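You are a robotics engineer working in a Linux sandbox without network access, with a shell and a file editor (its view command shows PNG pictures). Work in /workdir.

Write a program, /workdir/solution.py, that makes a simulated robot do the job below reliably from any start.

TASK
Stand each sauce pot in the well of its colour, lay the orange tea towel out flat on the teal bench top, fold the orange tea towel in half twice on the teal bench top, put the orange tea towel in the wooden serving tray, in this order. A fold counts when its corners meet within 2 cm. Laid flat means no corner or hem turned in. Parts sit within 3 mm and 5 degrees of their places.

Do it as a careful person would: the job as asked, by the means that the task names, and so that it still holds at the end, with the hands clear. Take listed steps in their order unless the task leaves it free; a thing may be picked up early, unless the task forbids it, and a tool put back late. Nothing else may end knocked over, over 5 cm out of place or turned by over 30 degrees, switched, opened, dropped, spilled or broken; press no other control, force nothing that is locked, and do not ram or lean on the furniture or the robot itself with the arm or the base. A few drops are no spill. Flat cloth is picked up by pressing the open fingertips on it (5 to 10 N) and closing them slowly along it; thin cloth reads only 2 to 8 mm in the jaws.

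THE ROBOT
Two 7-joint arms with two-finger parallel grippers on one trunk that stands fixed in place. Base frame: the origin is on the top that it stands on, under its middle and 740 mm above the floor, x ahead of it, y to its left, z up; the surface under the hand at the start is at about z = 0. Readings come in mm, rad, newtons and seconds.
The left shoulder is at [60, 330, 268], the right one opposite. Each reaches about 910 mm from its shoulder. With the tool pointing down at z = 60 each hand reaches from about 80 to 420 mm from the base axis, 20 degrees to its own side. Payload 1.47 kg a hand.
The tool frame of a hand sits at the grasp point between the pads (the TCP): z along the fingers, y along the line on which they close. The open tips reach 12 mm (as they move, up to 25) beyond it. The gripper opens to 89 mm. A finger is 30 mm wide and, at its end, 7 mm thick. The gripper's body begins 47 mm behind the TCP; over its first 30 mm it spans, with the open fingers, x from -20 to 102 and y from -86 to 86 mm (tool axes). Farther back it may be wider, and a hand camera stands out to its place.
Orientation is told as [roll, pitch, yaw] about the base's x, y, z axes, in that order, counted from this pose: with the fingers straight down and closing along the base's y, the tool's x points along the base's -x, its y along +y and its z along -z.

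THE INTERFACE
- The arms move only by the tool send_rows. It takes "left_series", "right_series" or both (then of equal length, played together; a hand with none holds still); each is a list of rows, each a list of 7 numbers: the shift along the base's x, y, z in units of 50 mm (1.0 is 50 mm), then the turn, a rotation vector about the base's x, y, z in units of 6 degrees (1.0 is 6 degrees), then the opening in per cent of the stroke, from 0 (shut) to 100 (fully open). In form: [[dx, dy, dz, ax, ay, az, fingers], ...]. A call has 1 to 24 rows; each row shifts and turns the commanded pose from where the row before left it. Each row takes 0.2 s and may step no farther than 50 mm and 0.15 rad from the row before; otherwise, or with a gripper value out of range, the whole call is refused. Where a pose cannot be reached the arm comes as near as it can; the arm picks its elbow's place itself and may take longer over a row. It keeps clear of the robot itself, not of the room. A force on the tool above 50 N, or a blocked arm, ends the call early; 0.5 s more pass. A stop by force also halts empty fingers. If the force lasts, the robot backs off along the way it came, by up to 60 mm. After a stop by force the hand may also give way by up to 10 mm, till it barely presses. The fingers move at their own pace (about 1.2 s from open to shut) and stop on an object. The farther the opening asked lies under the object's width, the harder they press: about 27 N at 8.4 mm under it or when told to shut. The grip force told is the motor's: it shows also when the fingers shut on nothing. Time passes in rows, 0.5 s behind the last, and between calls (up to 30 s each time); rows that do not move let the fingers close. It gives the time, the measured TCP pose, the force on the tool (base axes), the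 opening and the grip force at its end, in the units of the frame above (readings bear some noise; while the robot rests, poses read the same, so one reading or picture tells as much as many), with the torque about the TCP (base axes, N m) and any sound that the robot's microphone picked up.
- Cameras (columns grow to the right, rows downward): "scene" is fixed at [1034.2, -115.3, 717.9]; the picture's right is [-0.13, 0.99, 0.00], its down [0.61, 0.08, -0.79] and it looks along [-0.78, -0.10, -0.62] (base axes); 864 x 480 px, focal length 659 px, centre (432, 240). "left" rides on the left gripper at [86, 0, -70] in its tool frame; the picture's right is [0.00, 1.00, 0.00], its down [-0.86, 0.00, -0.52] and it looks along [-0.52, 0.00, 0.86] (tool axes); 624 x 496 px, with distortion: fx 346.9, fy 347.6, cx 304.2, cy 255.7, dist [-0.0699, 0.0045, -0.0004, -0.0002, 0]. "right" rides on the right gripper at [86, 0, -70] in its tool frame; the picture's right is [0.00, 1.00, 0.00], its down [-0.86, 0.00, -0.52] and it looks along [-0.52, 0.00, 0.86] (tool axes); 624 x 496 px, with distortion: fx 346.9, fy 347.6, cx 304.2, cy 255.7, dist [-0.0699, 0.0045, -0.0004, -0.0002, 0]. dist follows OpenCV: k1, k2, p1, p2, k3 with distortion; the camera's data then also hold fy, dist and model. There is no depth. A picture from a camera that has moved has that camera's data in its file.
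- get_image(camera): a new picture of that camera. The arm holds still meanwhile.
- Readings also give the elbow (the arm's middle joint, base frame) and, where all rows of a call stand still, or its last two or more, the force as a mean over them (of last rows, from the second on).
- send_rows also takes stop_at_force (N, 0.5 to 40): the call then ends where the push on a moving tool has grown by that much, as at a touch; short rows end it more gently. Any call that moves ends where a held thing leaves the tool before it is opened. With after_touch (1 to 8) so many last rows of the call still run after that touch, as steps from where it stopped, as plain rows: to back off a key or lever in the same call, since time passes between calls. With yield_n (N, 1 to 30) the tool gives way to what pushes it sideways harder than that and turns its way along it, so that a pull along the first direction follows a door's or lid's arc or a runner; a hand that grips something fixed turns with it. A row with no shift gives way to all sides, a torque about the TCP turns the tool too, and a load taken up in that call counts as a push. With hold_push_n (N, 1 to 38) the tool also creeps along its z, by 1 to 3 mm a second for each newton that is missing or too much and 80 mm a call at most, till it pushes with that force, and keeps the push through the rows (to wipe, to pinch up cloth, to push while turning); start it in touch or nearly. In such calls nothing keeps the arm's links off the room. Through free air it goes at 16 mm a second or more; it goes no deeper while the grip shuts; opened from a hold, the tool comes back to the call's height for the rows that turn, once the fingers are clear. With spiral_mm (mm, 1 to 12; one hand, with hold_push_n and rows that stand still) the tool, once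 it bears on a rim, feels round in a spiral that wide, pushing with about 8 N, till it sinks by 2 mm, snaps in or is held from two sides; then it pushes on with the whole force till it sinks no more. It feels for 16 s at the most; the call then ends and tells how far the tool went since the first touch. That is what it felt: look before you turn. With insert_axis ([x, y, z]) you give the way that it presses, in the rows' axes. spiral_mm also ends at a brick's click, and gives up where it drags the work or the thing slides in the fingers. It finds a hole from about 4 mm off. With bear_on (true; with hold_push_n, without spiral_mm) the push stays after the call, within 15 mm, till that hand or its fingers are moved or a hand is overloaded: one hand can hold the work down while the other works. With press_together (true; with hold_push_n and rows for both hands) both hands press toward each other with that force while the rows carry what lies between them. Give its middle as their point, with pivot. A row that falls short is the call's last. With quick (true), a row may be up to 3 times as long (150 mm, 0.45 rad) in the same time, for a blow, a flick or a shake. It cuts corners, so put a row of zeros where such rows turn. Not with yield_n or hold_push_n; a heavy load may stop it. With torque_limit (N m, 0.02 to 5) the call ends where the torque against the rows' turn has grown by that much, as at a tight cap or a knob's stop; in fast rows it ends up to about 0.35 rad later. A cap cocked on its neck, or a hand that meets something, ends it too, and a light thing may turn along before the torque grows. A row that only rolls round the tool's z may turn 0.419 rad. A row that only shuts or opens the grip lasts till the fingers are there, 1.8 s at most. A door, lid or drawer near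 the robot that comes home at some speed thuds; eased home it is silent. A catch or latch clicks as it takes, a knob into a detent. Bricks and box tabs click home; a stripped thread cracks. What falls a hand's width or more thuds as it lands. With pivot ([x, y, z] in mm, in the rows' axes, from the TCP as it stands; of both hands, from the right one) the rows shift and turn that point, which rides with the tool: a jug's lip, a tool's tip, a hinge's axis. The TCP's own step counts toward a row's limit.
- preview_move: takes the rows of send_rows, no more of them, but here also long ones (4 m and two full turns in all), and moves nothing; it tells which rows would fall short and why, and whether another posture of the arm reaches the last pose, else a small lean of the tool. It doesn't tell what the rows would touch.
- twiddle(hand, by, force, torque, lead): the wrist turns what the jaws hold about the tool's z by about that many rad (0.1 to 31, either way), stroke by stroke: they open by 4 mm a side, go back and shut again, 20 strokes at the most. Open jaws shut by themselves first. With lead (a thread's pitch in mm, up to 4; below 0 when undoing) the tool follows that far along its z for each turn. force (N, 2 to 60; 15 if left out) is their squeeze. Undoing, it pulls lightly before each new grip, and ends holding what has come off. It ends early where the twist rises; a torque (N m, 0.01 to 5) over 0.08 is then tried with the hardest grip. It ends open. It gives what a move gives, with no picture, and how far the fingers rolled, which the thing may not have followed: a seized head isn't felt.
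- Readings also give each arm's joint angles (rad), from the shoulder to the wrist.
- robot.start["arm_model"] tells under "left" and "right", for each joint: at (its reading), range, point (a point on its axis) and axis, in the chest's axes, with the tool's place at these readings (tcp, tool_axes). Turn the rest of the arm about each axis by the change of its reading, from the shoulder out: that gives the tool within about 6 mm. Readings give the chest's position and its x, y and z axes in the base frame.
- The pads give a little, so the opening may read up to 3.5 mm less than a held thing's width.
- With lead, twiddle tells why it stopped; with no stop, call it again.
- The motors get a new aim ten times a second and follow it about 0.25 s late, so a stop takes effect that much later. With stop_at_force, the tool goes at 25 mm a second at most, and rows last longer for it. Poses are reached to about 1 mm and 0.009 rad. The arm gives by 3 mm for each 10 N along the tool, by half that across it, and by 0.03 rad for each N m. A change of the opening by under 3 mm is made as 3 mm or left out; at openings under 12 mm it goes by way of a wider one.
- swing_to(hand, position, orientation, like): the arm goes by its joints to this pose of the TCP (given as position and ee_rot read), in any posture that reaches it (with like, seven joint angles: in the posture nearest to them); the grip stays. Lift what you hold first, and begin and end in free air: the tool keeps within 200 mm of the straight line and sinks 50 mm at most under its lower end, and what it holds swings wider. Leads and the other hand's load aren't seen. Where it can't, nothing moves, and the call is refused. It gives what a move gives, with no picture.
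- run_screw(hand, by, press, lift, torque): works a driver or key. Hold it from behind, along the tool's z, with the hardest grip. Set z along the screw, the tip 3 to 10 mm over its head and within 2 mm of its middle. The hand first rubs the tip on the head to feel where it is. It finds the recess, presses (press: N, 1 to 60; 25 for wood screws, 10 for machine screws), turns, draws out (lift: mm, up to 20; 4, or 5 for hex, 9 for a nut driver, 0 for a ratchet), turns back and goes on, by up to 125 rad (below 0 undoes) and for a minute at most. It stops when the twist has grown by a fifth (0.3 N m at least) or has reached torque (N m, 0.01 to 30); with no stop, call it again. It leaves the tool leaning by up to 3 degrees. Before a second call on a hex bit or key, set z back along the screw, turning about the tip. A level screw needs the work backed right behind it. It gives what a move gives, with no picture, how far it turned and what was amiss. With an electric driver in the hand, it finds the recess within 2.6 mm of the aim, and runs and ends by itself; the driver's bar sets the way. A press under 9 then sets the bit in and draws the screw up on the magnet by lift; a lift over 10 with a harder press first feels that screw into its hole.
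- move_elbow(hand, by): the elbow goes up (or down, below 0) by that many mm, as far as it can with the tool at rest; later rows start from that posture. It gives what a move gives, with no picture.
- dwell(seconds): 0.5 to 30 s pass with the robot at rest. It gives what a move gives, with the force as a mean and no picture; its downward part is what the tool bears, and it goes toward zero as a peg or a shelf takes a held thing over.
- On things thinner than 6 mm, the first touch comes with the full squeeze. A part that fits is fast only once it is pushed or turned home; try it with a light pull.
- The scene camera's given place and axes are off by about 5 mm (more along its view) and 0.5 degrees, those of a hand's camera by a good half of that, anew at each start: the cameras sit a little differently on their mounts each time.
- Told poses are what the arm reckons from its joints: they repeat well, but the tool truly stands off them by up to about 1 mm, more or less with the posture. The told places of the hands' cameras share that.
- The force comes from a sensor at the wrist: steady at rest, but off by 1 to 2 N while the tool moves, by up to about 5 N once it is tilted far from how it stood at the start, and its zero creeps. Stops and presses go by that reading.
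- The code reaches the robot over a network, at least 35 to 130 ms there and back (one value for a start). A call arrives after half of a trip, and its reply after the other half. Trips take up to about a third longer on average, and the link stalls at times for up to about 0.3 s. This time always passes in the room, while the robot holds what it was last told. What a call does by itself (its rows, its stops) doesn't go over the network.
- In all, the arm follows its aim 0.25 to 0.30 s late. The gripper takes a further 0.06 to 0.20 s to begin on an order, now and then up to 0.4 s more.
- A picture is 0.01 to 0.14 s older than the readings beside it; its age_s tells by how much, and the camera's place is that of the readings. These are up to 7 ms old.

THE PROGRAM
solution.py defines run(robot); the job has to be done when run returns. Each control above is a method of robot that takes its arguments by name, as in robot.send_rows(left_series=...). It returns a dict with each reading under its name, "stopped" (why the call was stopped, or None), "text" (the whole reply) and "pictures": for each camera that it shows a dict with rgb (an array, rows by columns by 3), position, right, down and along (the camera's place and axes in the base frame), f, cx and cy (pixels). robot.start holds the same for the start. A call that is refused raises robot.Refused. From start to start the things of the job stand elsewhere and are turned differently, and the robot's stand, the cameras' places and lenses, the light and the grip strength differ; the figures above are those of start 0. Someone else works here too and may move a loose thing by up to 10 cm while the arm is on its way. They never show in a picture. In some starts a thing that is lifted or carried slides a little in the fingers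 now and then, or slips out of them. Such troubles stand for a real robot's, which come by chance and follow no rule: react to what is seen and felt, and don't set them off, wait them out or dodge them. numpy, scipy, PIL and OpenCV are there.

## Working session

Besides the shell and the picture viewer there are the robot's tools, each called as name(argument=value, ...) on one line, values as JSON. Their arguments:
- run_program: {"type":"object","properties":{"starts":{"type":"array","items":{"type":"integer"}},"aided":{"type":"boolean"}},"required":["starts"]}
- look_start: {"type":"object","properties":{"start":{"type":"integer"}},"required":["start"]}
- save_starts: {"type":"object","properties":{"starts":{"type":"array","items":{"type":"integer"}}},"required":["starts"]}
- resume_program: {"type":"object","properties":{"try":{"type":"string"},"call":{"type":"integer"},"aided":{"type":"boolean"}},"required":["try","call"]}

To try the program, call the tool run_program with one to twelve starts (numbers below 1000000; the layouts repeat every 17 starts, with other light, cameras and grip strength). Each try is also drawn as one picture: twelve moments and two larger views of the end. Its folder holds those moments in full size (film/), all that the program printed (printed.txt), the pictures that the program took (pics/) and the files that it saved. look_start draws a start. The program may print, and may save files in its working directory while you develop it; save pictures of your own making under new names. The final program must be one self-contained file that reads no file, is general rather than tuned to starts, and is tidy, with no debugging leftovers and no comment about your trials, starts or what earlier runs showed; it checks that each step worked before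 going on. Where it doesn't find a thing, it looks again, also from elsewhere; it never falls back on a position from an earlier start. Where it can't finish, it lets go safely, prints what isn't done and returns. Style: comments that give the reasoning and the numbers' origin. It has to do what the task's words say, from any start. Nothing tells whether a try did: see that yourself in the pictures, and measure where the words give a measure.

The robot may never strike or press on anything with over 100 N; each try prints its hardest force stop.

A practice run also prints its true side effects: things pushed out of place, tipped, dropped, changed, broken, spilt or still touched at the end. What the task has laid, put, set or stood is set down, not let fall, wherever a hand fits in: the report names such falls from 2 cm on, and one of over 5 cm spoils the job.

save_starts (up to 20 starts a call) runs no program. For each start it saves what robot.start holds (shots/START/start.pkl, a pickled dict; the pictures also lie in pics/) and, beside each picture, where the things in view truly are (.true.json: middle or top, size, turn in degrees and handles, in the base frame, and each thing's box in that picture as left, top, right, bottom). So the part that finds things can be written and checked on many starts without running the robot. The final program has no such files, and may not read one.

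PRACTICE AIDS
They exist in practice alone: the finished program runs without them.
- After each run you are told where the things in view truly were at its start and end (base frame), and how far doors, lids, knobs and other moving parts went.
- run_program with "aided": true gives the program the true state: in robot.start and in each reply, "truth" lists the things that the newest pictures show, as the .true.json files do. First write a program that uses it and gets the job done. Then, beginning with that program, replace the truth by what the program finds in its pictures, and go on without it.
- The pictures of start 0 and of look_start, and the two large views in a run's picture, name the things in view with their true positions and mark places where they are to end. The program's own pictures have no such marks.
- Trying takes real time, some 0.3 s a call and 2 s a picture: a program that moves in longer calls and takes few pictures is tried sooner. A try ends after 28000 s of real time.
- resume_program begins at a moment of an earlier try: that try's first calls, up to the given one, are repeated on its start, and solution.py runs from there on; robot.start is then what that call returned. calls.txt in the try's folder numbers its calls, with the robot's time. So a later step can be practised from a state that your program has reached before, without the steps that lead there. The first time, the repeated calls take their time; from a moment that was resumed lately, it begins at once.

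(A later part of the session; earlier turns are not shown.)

```bash
cd /workdir; ls; wc -l dev/p*.py dev/dbg.py dev/e*.py; sed -n 1,520p dev/p4_towel.py
```

```text
dev
dev_073
dev_bak1
old
pics
runs
shots
solution.py
start0
v
   361 dev/p0_core.py
   264 dev/p1_see.py
   242 dev/p1t_see.py
   263 dev/p2_room.py
   528 dev/p3_pots.py
  1097 dev/p4_towel.py
    16 dev/pl.py
    14 dev/pt.py
    22 dev/pv.py
    29 dev/pv2.py
    22 dev/pv3.py
    19 dev/pv4.py
    73 dev/dbg.py
    38 dev/e1.py
    14 dev/e10.py
    30 dev/e2.py
     6 dev/e3.py
     2 dev/e4.py
    12 dev/e5.py
     2 dev/e6.py
     8 dev/e7.py
    14 dev/e8.py
     9 dev/e9.py
     9 dev/ed1.py
   419 dev/ed2.py
  3513 total


# ------------------------------------------------------------ handling cloth

AHEAD = np.array([1.0, 0.0])
PINCH_GAP = 40.0
# A pinch leaves a lasting kink in an edge that it takes along. So a hem is pinched a
# whole gap inside, and three finger half-widths from its end.
HEM_IN, END_IN = 40.0, 45.0


def dip_of(pose, way):
    """The angle by which the finger that is ahead along `way` stands lower than the other."""
    return pose.lean[1] * (-1 if way @ direction(pose.yaw + 90) > 0 else 1)


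def dipped(pose, place, gap, way, dip):
    """The hand turned to that dip, with its lower fingertip at the height of `place`."""
    pose = Pose(place, pose.yaw, (pose.lean[0], dip_of(Pose(place, pose.yaw, (0, dip)), way)))
    return pose.moved((gap / 2 + 7) * abs(np.sin(np.radians(dip))) * UP - tip_length(gap) * pose.axes[:, 2])


class ClothHands(PotJob):
    """Pinching, lifting and laying. The lead hand is the one on the towel's side of
    the bench, the aid is the other. Places are those of the fingertips."""

    def choose_sides(self):
        if not self.heap:
            self.survey()
        if not self.heap:
            raise GiveUp("the towel was not found")
        self.lead = "right" if self.heap[0][1] < self.tray.middle[1] else "left"
        self.aid = other(self.lead)
        self.side = np.array([0.0, np.sign(self.shoulder[self.lead][1])])
        self.yaw = heading(-self.side)   # both hands close across the towel's length
        self.last_seen, self.heap = np.array(self.heap[0][:2]), []   # no longer a thing to keep off
        self.middle = self.work_area()

    def tips(self, hand):
        pose = self.pose(hand)
        return pose.p + tip_length(self.opening(hand)) * pose.axes[:, 2]

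    def tips_allowed(self, hand, place):
        """The robot keeps a hand 190 mm from the other arm's shoulder, and off its own foot."""
        return (dist(place[:2], self.shoulder[other(hand)][:2]) > (200 if place[2] > 130 else 188)
                and dist(place[:2], self.shoulder[hand][:2]) > 135)

    def tips_at(self, hand, place, yaw, gap=0.0, drift=70.0):
        """The pose with the fingertips there that leans least, from or toward the shoulder.
        Two hands on one cloth cannot stop to swivel, so an elbow needs room to `drift`."""
        if not self.tips_allowed(hand, place):
            return None
        outward = direction(self.bearing(hand, place))
        best, least = None, np.inf
        for lean in sorted(range(-44, 57, 4), key=abs):
            if abs(lean) >= least:
                break
            pose = Pose.leaning(np.zeros(3), yaw, lean * outward)
            # Near the bench, a leaning hand rises till its lowest corner is clear.
            low = min(place[2], 6.0) + np.abs(np.sin(np.radians(pose.lean))) @ (15, gap / 2 + 7)
            pose = pose.to(at(place, max(place[2], low)) - tip_length(gap) * pose.axes[:, 2])
            cost = abs(lean) + max(0.0, REAR_PLANNED + drift - self.rear(hand, pose)) / 2
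            if cost < least and self.in_reach(hand, pose):
                best, least = pose, cost
        return best

    def pinch_pose(self, hand, place, yaw, gap=PINCH_GAP, floor=0.0):
        """The hand just over the cloth, in reach also 65 mm higher. It may lean a little,
        but only about the line on which it closes, so that both tips press alike."""
        for lean in (0, -7, 7, -14, 14, -21, 21) if self.tips_allowed(hand, at(place, 0)) else ():
            pose = Pose(np.zeros(3), yaw, (lean, 0))
            pose = pose.to(at(place, floor + 10) - tip_length(gap) * pose.axes[:, 2])
            room = self.room_in_tray(pose, gap) if floor else self.clearance(pose, gap)
            if self.in_reach(hand, pose) and self.in_reach(hand, pose.moved(65 * UP)) and room > 3:
                return pose
        return None

    def either_way(self, hand, place, yaw, gap=PINCH_GAP, floor=0.0):
        """The same for a pinch on its own, where a half turn of the hand makes no difference."""
        poses = filter(None, (self.pinch_pose(hand, place, yaw + turn, gap, floor) for turn in (0, 180)))
        return min(poses, key=lambda p: abs(p.lean[0]), default=None)

    def work_area(self):
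        """The middle of the best place for the flat towel: inside the bench, clear of
        the tray and the arms' feet, and in easy reach of both hands."""
        def cramp(middle):
            flat = rectangle(middle, 0, np.array([SHORT, LONG]))
            start = middle + 160 * AHEAD
            swept = np.concatenate([np.linspace(p - LONG / 2 * self.side, p + LONG / 2 * self.side, 9)
                                    for p in np.linspace(start, middle - SHORT / 2 * AHEAD, 5)])
            margins = (depth_in(self.bench, flat).min() + 20, self.room_at(at(swept, 5)),
                       self.room_at(at([middle - 255 * self.side], 5)) + 15,   # for the hand that folds
                       depth_in(self.bench, start) + 25, depth_in(self.bench, middle + 260 * self.side) + 20)
            return sum(max(0.0, 55 - m) ** 2 for m in margins) / 40

        def strain(middle):
            points = [at(middle + x * AHEAD, z) for x, z in ((180, 260), (-130, 5), (-145, 260), (140, 5))]
            goals = [(hand, point + at(s * self.side, 0)) for point in points
                     for hand, s in ((self.aid, -170), (self.lead, 155), (self.lead, 250))]
            goals += [(hand, at(middle + s * self.side + x * AHEAD, z)) for x in (-110, 110) for z in (5, 70)
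                      for hand, s in ((self.aid, -160), (self.lead, 160))]
            goals += [(self.lead, at(middle + x * AHEAD, 5)) for x in (-70, 70)]
            poses = [self.tips_at(hand, place, self.yaw) for hand, place in goals]
            return sum(60 if p is None else np.linalg.norm(p.lean) / (4 if p.p[2] < 150 else 8) for p in poses)

        places = [p for p in self.bench_places(15.0) if p[0] > 280 and -30 < p @ self.side < 520
                  and depth_in(self.bench, p) > SHORT / 2]
        costs = np.array([cramp(p) for p in places])
        best, least = None, np.inf
        for k in np.argsort(costs):
            if costs[k] >= least:
                break
            total = costs[k] + strain(places[k])
            best, least = (places[k], total) if total < least else (best, least)
        if best is None:
            raise GiveUp("no room was found to spread the towel")
        LOG("area", 1, best, least, cramp(best))
        return best

    def tip_poses(self, paths):
        """Poses that take the fingertips through way points, given for each hand as
        (place, yaw); None if one of them is out of reach."""
        here = {h: np.r_[self.tips(h), self.pose(h).yaw] for h in paths}
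        poses = {h: [] for h in paths}
        for goals in zip(*paths.values()):
            there = {h: np.r_[p, self.unwound(h, Pose(p, yaw)).yaw] for h, (p, yaw) in zip(paths, goals)}
            # The lean that keeps a pose in reach changes along the way.
            count = int(max(dist(here[h], there[h]) for h in paths) / 70) + 1
            for h in paths:
                poses[h] += [self.tips_at(h, x[:3], x[3], self.gap[h]) for x in np.linspace(here[h], there[h], count + 1)[1:]]
            here = there
        return poses if all(map(all, poses.values())) else None

    def go(self, paths, step=48.0, **options):
        """Moves the fingertips through such way points; tells whether they got there. An
        elbow is not swivelled while the cloth may be taut between the hands."""
        poses = self.tip_poses(paths)
        if poses is None:
            LOG("   UNREACHABLE", [(h, [p for p, _ in path]) for h, path in paths.items()])
            return False
        for hand in poses:
            if not self.has_cloth(other(hand)):
                self.prepare(hand, poses[hand])
        return not self.move(poses, step, **options) and all(self.off(h, poses[h][-1]) < 15 for h in poses)

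    def haul(self, paths, step=48.0):
        """The same with cloth in the hands; tells also whether they still have it."""
        return self.go(paths, step) and all(map(self.has_cloth, paths))

    def shifted(self, hands, *steps):
        """Way points for these hands alike, from (shift along the bench, height) pairs."""
        return {h: [(at(self.tips(h)[:2] + shift, z), self.pose(h).yaw) for shift, z in steps] for h in hands}

    def lift(self, hands, z, step=30.0):
        return self.go({h: [(at(self.tips(h), max(z, self.tips(h)[2])), self.pose(h).yaw)] for h in hands}, step)

    def has_cloth(self, hand):
        return self.gap[hand] == 0 and self.opening(hand) > 1.2   # one layer reads 2.5 mm

    def stand_off(self, hand):
        """Takes an empty hand just out of the towel's space, toward its own side."""
        outward = self.side if hand == self.lead else -self.side
        place = at((420, self.last_seen[1]) + 370 * outward, 230)
        if (self.tips(hand) - place)[:2] @ outward < -20:
            self.gap[hand] = PINCH_GAP
            goal = self.tips_at(hand, place, self.yaw, PINCH_GAP)
            if goal is None or not self.travel(hand, goal):
                self.park(hand)

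    def see_from(self, hand, place, distance, yaw=180.0, z=2.0):
        """The towel's outline from above that place; by default with the picture's long
        side along the towel's length."""
        self.gap[hand] = STROKE
        for turn, lean in itertools.product((0, 20, -20, 45, -45), (0, 12, -12, -24, -36)):
            twist = wrap(yaw + turn - self.bearing(hand, place) - 180)
            pose = self.viewpoint(hand, at(place, z), distance, twist, lean)
            if self.in_reach(hand, pose) and self.clearance(pose, STROKE) > 10 and self.travel(hand, pose):
                return self.outline_now(hand, z)
        self.park(hand)
        return None

    def outline_now(self, hand, z=2.0):
        seen = Outline(self.look(hand), self.bench, self.tray, z)
        LOG("  pic", "#%d" % self.pics, hand, "t", self.now["time"], seen.found and (seen.share, seen.box, seen.spans.min(1), seen.spans.max(1), seen.cuts, seen.free.mean()), TRUE(self, "towel"))
        return seen if seen.found else None

    def see_towel(self, distance=480.0, z=2.0):
        """The whole towel; it is looked for again if it is not, or only partly, in view."""
        seen = None
        for attempt in range(3):
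            self.stand_off(self.aid)
            seen = self.see_from(self.lead, self.last_seen, distance + 30 * attempt, z=z)
            if seen is not None:
                moved, self.last_seen = dist(seen.middle, self.last_seen), seen.middle
                if seen.free.mean() > 0.8 and moved < 70 or moved < 25:
                    return seen
            elif attempt < 2:
                self.survey()
                self.choose_sides()
        if seen is None:
            raise GiveUp("the towel was not found")
        return seen

    def come_down(self, poses, gap, seen=None):
        """Takes the hands to these poses from above. Just before, a look tells whether
        the towel still lies as it was `seen`, since someone may have moved it."""
        self.gap.update(dict.fromkeys(poses, gap))
        if not all(pose and self.travel(h, pose.moved(65 * UP)) for h, pose in poses.items()):
            LOG("   no come_down", [(h, p and p.p) for h, p in poses.items()])
            return False
        if seen is not None and not seen.still_fits(self.look(list(poses)[-1])):
            LOG("   MOVED")
            return False
        return not self.move(poses, 20.0)

    def rub(self, hands, push, way, *steps):
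        """Presses the tips down with that force, which takes a second, and keeps it through
        the steps. Each is (run along `way`, gap, dip, count of rows)."""
        series = {}
        for hand in hands:
            here = self.pose(hand)
            states = [np.array([0.0, self.gap[hand], dip_of(here, way)])] * 6
            for run, gap, dip, count in steps:
                states += list(np.linspace(states[-1], (states[-1][0] + run, gap, dip), count + 1)[1:])
            poses = [dipped(here, at(run * way, 0), gap, way, dip) for run, gap, dip in states]
            series[hand] = [row(a, b, state[1]) for a, b, state in zip(poses, poses[1:], states[1:])]
            self.gap[hand] = states[-1][1]
        return not self.send(series, hold_push_n=push)

    def close_on(self, hands, way=AHEAD, steps=((0.0, 0.0, 0.0, 4),), push=7.0):
        """Presses the open tips on the cloth and closes them slowly along it. Tells whether
        each hand then has cloth; if not, all let go."""
        self.rub(hands, push, way, *steps)
        LOG("  pinch", [(h, self.tips(h), self.pose(h).yaw, self.opening(h)) for h in hands], self.now["time"])
        # Rows count from the arm's aim, which under a push lies up to 0.7 mm a newton too deep.
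        self.move({h: self.pose(h).moved(0.8 * push * UP) for h in hands})
        caught = all(map(self.has_cloth, hands))
        if not caught:
            self.release(hands)
        return caught

    def pinch(self, poses, seen=None):
        return self.come_down(poses, PINCH_GAP, seen) and self.close_on(poses)

    def release(self, hands, slide=(0.0, 0.0), gap=44.0):
        """Opens the fingers, strokes the pinched ridge out along `slide`, and lifts."""
        if any(self.gap[h] == 0 for h in hands):
            self.grip(dict.fromkeys(hands, gap))
        if np.any(slide):
            any(self.go(self.shifted(hands, (part * slide, 7)), 16.0) for part in (1.0, 0.5))
        if not self.lift(hands, 85.0, 40.0):
            self.move({h: self.pose(h).moved(-50 * self.pose(h).axes[:, 2]) for h in hands}, 40.0)

    def drop_all(self):
        """Lowers whatever cloth the hands hold, if they can in the work area, and lets go."""
        held = [h for h in HANDS if self.gap[h] == 0]
        if not held:
            return
        if any(self.has_cloth(h) and self.tips(h)[2] > 45 for h in held):
            shift = at(self.middle - np.mean([self.tips(h)[:2] for h in held], axis=0), 0)
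            self.go({h: [(self.tips(h) + shift, self.pose(h).yaw)] for h in held})
        low = [h for h in held if self.has_cloth(h) and self.tips(h)[2] > 20]
        if low and self.room_at(np.array([at(self.tips(h), 18) for h in low])) > 25:
            self.go(self.shifted(low, (0.0, 18)), 30.0)
        self.release(held, gap=60.0)


# ------------------------------------------------------ laying the towel flat
< truncated lines 306-308 >
... """What the towel lacks to lie flat, in mm: of its length, its width and each corner.
    Flat cloth measures up to 11 mm under its size, more on a single line where a hem has a
    kink, and its corners up to 9 mm rounded; the least that turns in is about 15 mm."""
    narrowest = np.sort(seen.spans, axis=1)[:, :2] + (22, 12)
    return np.r_[(LONG, SHORT) - narrowest.min(axis=1), seen.cuts - 10].clip(0)


def overhang(seen):
    """How far the towel has to move to lie well on the bench."""
    return max(0.0, 8 - depth_in(seen.region, seen.frame).min())


class Flatten(ClothHands):
    """Lifted near both ends of a long hem, the towel hangs flat and can be laid flat. In
    a heap these corners are not to be seen, so gravity finds them: the end that trails
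    last is a corner, the end that trails last from a corner is the opposite one, and when
    the towel is laid from these two the other two stick out."""

    def __init__(self, robot):
        super().__init__(robot)
        self.chance = np.random.default_rng(0)   # so that a repeated try differs a little
        self.trailed = False   # the towel lies as it was trailed, its best end toward the aid
        self.lays = []         # the directions in which it has been laid from a hem since then
        self.tidied = []       # the flaws worked on since it was last laid
        self.shares = []       # and how much of it lay open before each

    def tip_pose(self, hand, tip, gap=PINCH_GAP):
        """The hand over a tip, closing as nearly across it as may be; else None."""
        yaw = heading(tip.spot - tip.place)
        if hand == self.aid:
            yaw = self.yaw + np.clip(wrap(yaw + 180 - self.yaw), -50, 50)
        return next(filter(None, (self.either_way(hand, tip.spot, yaw + turn, gap)
                                  for turn in (0, 25, -25, 50, -50, 75, -75))), None)

    def best_end(self, seen, likely):
        """Of the ends that the lead hand can pinch, the way to the one that sticks out most.
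        One that shows a corner's stripes counts for more, as does one toward `likely`."""
        def merit(way):
            tip = seen.tip(way)
            if self.tip_pose(self.lead, tip) is None:
                return -np.inf
            return (dist(tip.place, seen.middle) + 90 * tip.corner + 30 * tip.plain + 60 * way @ likely
                    + self.chance.uniform(0, 25))

        return max(direction(np.arange(0.0, 360.0, 20.0)), key=merit)

    def take_end(self, hand, seen, way):
        """Pinches the towel across the end that lies farthest along `way`. The height of a
        heap is not known, so the hand looks again from close by, and feels for the cloth.
        If it catches nothing, it tries wider."""
        tip = seen.tip(way)
        low = self.tip_pose(hand, tip)
        self.gap[hand] = PINCH_GAP
        hovers = [low.moved(-height * low.axes[:, 2]) for height in (130, 100, 65)] if low else []
        seen = any(self.in_reach(hand, pose) and self.travel(hand, pose) for pose in hovers) and self.outline_now(hand)
        if not seen:
            return False
        LOG("  end", hand, tip, seen.tip(way, tip.place))
        tip = seen.tip(way, tip.place)
        for gap in (PINCH_GAP, 72.0) if tip.plain or hand == self.lead else ():
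            low, self.gap[hand] = self.tip_pose(hand, tip, gap), gap
            if low is None or not self.travel(hand, low.moved(65 * UP)):
                break
            self.move({hand: low.moved(30 * UP)}, 25.0)
            self.move({hand: low}, 6.0, stop_at_force=6.0)
            if self.close_on([hand], steps=[(0.0, 0.0, 0.0, int(gap / 10))]):
                return True
        return False

    def trail(self):
        """The lead hand lifts the towel clear, over the aid's end of the work area, and
        lays most of it out toward its own side."""
        hand, middle = self.lead, self.middle
        start, turned = middle - 240 * self.side, self.yaw - 60 * self.side[1]
        self.last_seen = start
        self.stand_off(self.aid)
        self.last_seen = middle + 60 * self.side
        via = (self.tips(hand)[:2] + start) / 2
        via[0] = max(via[0], middle[0])
        return (self.lift([hand], 60.0) and self.has_cloth(hand)
                and self.haul({hand: [(at(via, 400), turned), (at(start, 480), turned)]})
                and self.haul({hand: [(at(middle + 195 * self.side, 165), self.yaw)]}, 35.0))

    def spread(self, way, reach, beyond):
        """Lifts the towel with both hands, draws it taut between them and drags it along `way`:
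        1 is away from the robot, -1 toward it. The cloth hangs 220 mm, and its lower hem lands
        tucked under unless it is then dragged on for some 50 mm. The hands stop 42 mm up and
        about `reach` past the middle, with room to go `beyond`. Tells whether both still have it."""
        middle, forward = self.middle, way * AHEAD
        span = dist(*(self.tips(h)[:2] for h in HANDS))
        offset = {self.aid: -np.clip(span / 2, 155, 178)}
        offset[self.lead] = offset[self.aid] + np.clip(span - 20, 215, 330)

        def both(points):
            return {h: [(p + at(offset[h] * self.side, 0), self.yaw) for p in points] for h in HANDS}

        if not (self.lift(HANDS, 50.0, 25.0) and self.haul(both([at(middle, 300)]), 35.0)):
            return False
        # Opposite corners lie 488 mm apart, and each is held some 25 mm in.
        self.go({self.lead: [(at(middle + (offset[self.aid] + 448) * self.side, 300), self.yaw)]}, 10.0, stop_at_force=3.0)
        offset[self.lead] = offset[self.aid] + (self.tips(self.lead) - self.tips(self.aid))[:2] @ self.side - 4
        LOG("  span", offset[self.lead] - offset[self.aid], way, [self.opening(h) for h in HANDS], self.now["time"])
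        self.go(self.shifted([self.lead], (-35 * self.side, 300)))   # slack for the swivels
        self.last_seen, self.tidied, self.shares = middle, [], []
        for late, short in sorted(itertools.product(range(-30, 91, 15), range(0, 91, 15)), key=lambda o: abs(o[0]) + 1.1 * o[1]):
            end = middle + (reach + late) * forward
            path = [at(end - (270 - short) * forward, z) for z in (275, 240)] + [at(end, 42)]
            last = at(end + beyond * forward, 5)
            hanging = np.linspace(path[1] - at(LONG / 2 * self.side, 0), path[1] + at(LONG / 2 * self.side, 0), 21)
            poses = depth_in(self.bench, last) > 32 and self.room_at(hanging) > -15 and self.tip_poses(both(path + [last]))
            # Two hands that lean toward each other meet at their wrists.
            if poses and all(dist(*(p.p - 247 * p.axes[:, 2] for p in pair)) > 195 for pair in zip(*poses.values())):
                for hand in HANDS:
                    self.prepare(hand, poses[hand])
                if self.reaches(self.tip_poses(both(path))):
                    LOG("  lay", late, short)
                    return self.haul(both(path[:1]), 35.0) and self.haul(both(path[1:]), 28.0)
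        return False

    def drag(self, hands, way, run, gap):
        """Drags the cloth under the leading fingertips, which press with 4 N, as far of that
        run as the hands can go; meanwhile they open to that gap."""
        def possible(run):
            ends = {h: self.pose(h).moved(at(run * way, 0)) for h in hands}
            return all(self.tips_allowed(h, p.p) and self.in_reach(h, p) and self.clearance(p, gap) > 5
                       and depth_in(self.bench, self.tips(h)[:2] + (run + gap / 2) * way) > 12 for h, p in ends.items())

        run = next(filter(possible, np.arange(run, 0.0, -5.0)), 0.0)
        LOG("  drag", run)
        self.rub(hands, 4.0, way, (0.3 * run, gap, 7.0, 4), (0.7 * run, gap, 7.0, int(run / 12) + 1))
        self.release(hands)

    def touchdown(self, hand, forward, back):
        """Way points that set a held hem down. The strip between the fingers and the hem hangs
        in front, so the fingers point forward as they land, as far as the arm allows; what they
        lack in that they make up by going backward. None if the hand cannot press there."""
        place = self.tips(hand)[:2]
        stance = self.pinch_pose(hand, place + 45 * forward, self.yaw)
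        for tilt in (35, 25, 15, 0) if stance else ():
            low = place - (back + 0.3 * (35 - tilt)) * forward
            way = [dipped(stance, p, 0.0, forward, dip) for p, dip in ((at(place, 42), -tilt), (at(low, 7), -tilt), (at(low, 8), 7))]
            if tilt == 0 or all(self.in_reach(hand, p) and self.rear(hand, p) > REAR_PLANNED + 15 and self.clearance(p, 0.0) > 8 for p in way) and self.reaches({hand: way}):
                LOG("  tilt", hand, tilt, back)
                return way
        return None

    def lay_by_hem(self, way):
        """Lays the towel with the held hem leading. The hands open with the front finger on the
        cloth, which undoes the pinch, and drag on till all is taut again."""
        self.lays.append(way)
        forward = way * AHEAD
        if not self.spread(way, 25, 60):
            return
        back = 12.0 * (int(self.now["time"] * 10) % 2)
        ways = {h: self.touchdown(h, forward, back) for h in HANDS}
        if not all(ways.values()):
            self.go(self.shifted(HANDS, (0.0, 7)), 14.0)
            self.release(HANDS, 45 * forward)
        elif not self.move(ways, 12.0):
            DEBUG_LOOK(self, self.lead)
            self.drag(HANDS, forward, 70.0, 50.0)

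    def turn_over(self, way):
        """Dragged with the held hem trailing, the towel lands on its other face. The strip beyond
        the fingers then lies turned over on top, and is stroked out."""
        self.lays.append(way)
        forward = way * AHEAD
        if self.spread(way, 80, 30) and self.go(self.shifted(HANDS, (0.0, 7)), 14.0):
            self.release(HANDS)
            self.gap = dict.fromkeys(HANDS, 12.0)
            if self.go(self.shifted(HANDS, (-62 * forward, 50))):
                self.go(self.shifted(HANDS, (0.0, 5.5), (77 * forward, 5.5)), 12.0)
            self.release(HANDS)

    @staticmethod
    def hem_spots(seen, hem):
        """Where to pinch near both ends of a long hem, or None. If its far corner does not show,
        the cloth may taper there, as where it is folded from corner to corner. A finger that
        lands beyond that fold sweeps both layers up, so the far pinch keeps 10 mm inside."""
        def point(along, inward):
            return hem.marks[-1] + (along - STRIPE_PITCH * (len(hem.marks) - 1), inward) @ hem.last

        def margin(u, v):
            return min(10.0, seen.depth(point(u, v - 20)) + 8, *(seen.depth(point(u + s, v + 27)) for s in (-15, 15)))

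        near = hem.marks[0] + (END_IN, HEM_IN) @ hem.first
        for mate in seen.hems:
            way = mate.marks[0] - hem.marks[0]
            if (300 < np.linalg.norm(way) < LONG + 15 and min(unit(way) @ hem.first[0], -unit(way) @ mate.first[0]) > 0.8
                    and hem.first[1] @ mate.first[1] > 0.4 and len(hem.marks) + len(mate.marks) >= 7):
                return [near, mate.marks[0] + (END_IN, HEM_IN) @ mate.first]
        # The two hands need 220 mm between them.
        far = max(itertools.product(np.arange(LONG - END_IN - 8, 262, -12), (HEM_IN, 34, 28)), key=lambda p: margin(*p))
        return [near, point(*far)] if len(hem.marks) >= 5 and margin(*far) > -6 else None

    def hands_at(self, spots, gap=PINCH_GAP):
        """Both hands over two spots, closing square to the line between them."""
        spots = sorted(spots, key=lambda p: -p @ self.side)
        return {h: self.pinch_pose(h, p, heading(spots[1] - spots[0]), gap) for h, p in zip((self.lead, self.aid), spots)}

    def long_hem(self, seen):
        """The hands' poses at the long hem that shows most of itself, and the direction of its
        lay. Of two flaps that overlap that is the upper one, which lifts off freely. The
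        hem that trailed in the last lay is the one that lies best."""
        options = []
        for hem in seen.hems:
            spots = self.hem_spots(seen, hem)
            poses = spots and abs(unit(spots[1] - spots[0])[1]) > 0.35 and self.hands_at(spots)
            way = -int(np.sign(hem.first[1] @ AHEAD))
            LOG("  hem", hem.marks[0], len(hem.marks), hem.score, spots, way, poses and all(poses.values()))
            if poses and all(poses.values()):
                options.append((len(hem.marks) + dist(*spots) / 20 - 8 * (self.lays[-1:] == [way]), poses, way))
        return max(options, key=lambda o: o[0])[1:] if options else None

    def by_opposite_corners(self):
        """Takes the trailing end too and lays the towel from both. Where that end lies too near
        to be the opposite corner, the towel is put down; it is then a better one to start from."""
        seen = self.see_from(self.aid, self.middle - 100 * self.side, 380.0, self.yaw - 45 * self.side[1])
        length = dist(seen.tip(-self.side).place, self.tips(self.lead)[:2]) if seen else 0.0
        LOG("  length", length)
        if length < 300 or not self.take_end(self.aid, seen, -self.side):
            end = max((self.middle + s * self.side for s in range(140, 330, 20)),
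                      key=lambda p: min(depth_in(self.bench, p), 70) + p @ self.side / 10)
            self.trailed = self.go({self.lead: [(at(end, 18), self.yaw)]}, 35.0)
            return
        for way in (-1, 1):
            if not (self.spread(way, 70, 30) and self.haul(self.shifted(HANDS, (25 * way * AHEAD, 8)), 20.0)):
                return
            self.release([self.lead])
            seen = self.see_from(self.lead, self.middle + 50 * self.side, 420.0)
            if seen is None or seen.share > 0.63 or not self.has_cloth(self.aid):
                return
            # The towel lies folded from corner to corner. Where the upper flap's long hem leads
            # to the lead's end, it covers the one that is wanted, and the towel is laid the other way.
            held = self.tips(self.aid)[:2]
            covered = any(len(hem.marks) >= 5 and hem.first[0] @ self.side > 0.3 and 200 < dist(hem.marks[0], held) < 310
                          for hem in seen.hems)
            LOG("KEEP", way, covered, held, [(hem.marks[0], len(hem.marks)) for hem in seen.hems], self.now["time"])
            if way > 0 or not covered:
                self.by_next_corner(seen, way)
                return
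            if not self.take_end(self.lead, seen, self.side):
                return

    def by_next_corner(self, seen, laid):
        """The aid keeps its corner while the lead takes the other one of the same long hem. That
        sticks out, 230 mm behind the line from corner to corner, on the lead's side."""
        held, tip = self.tips(self.aid)[:2], seen.tip(unit(0.7 * self.side - laid * AHEAD))
        inner = tip.place + 55 * unit(tip.spot - tip.place)
        spot = inner if not tip.corner and seen.depth(inner) > 28 else tip.spot
```

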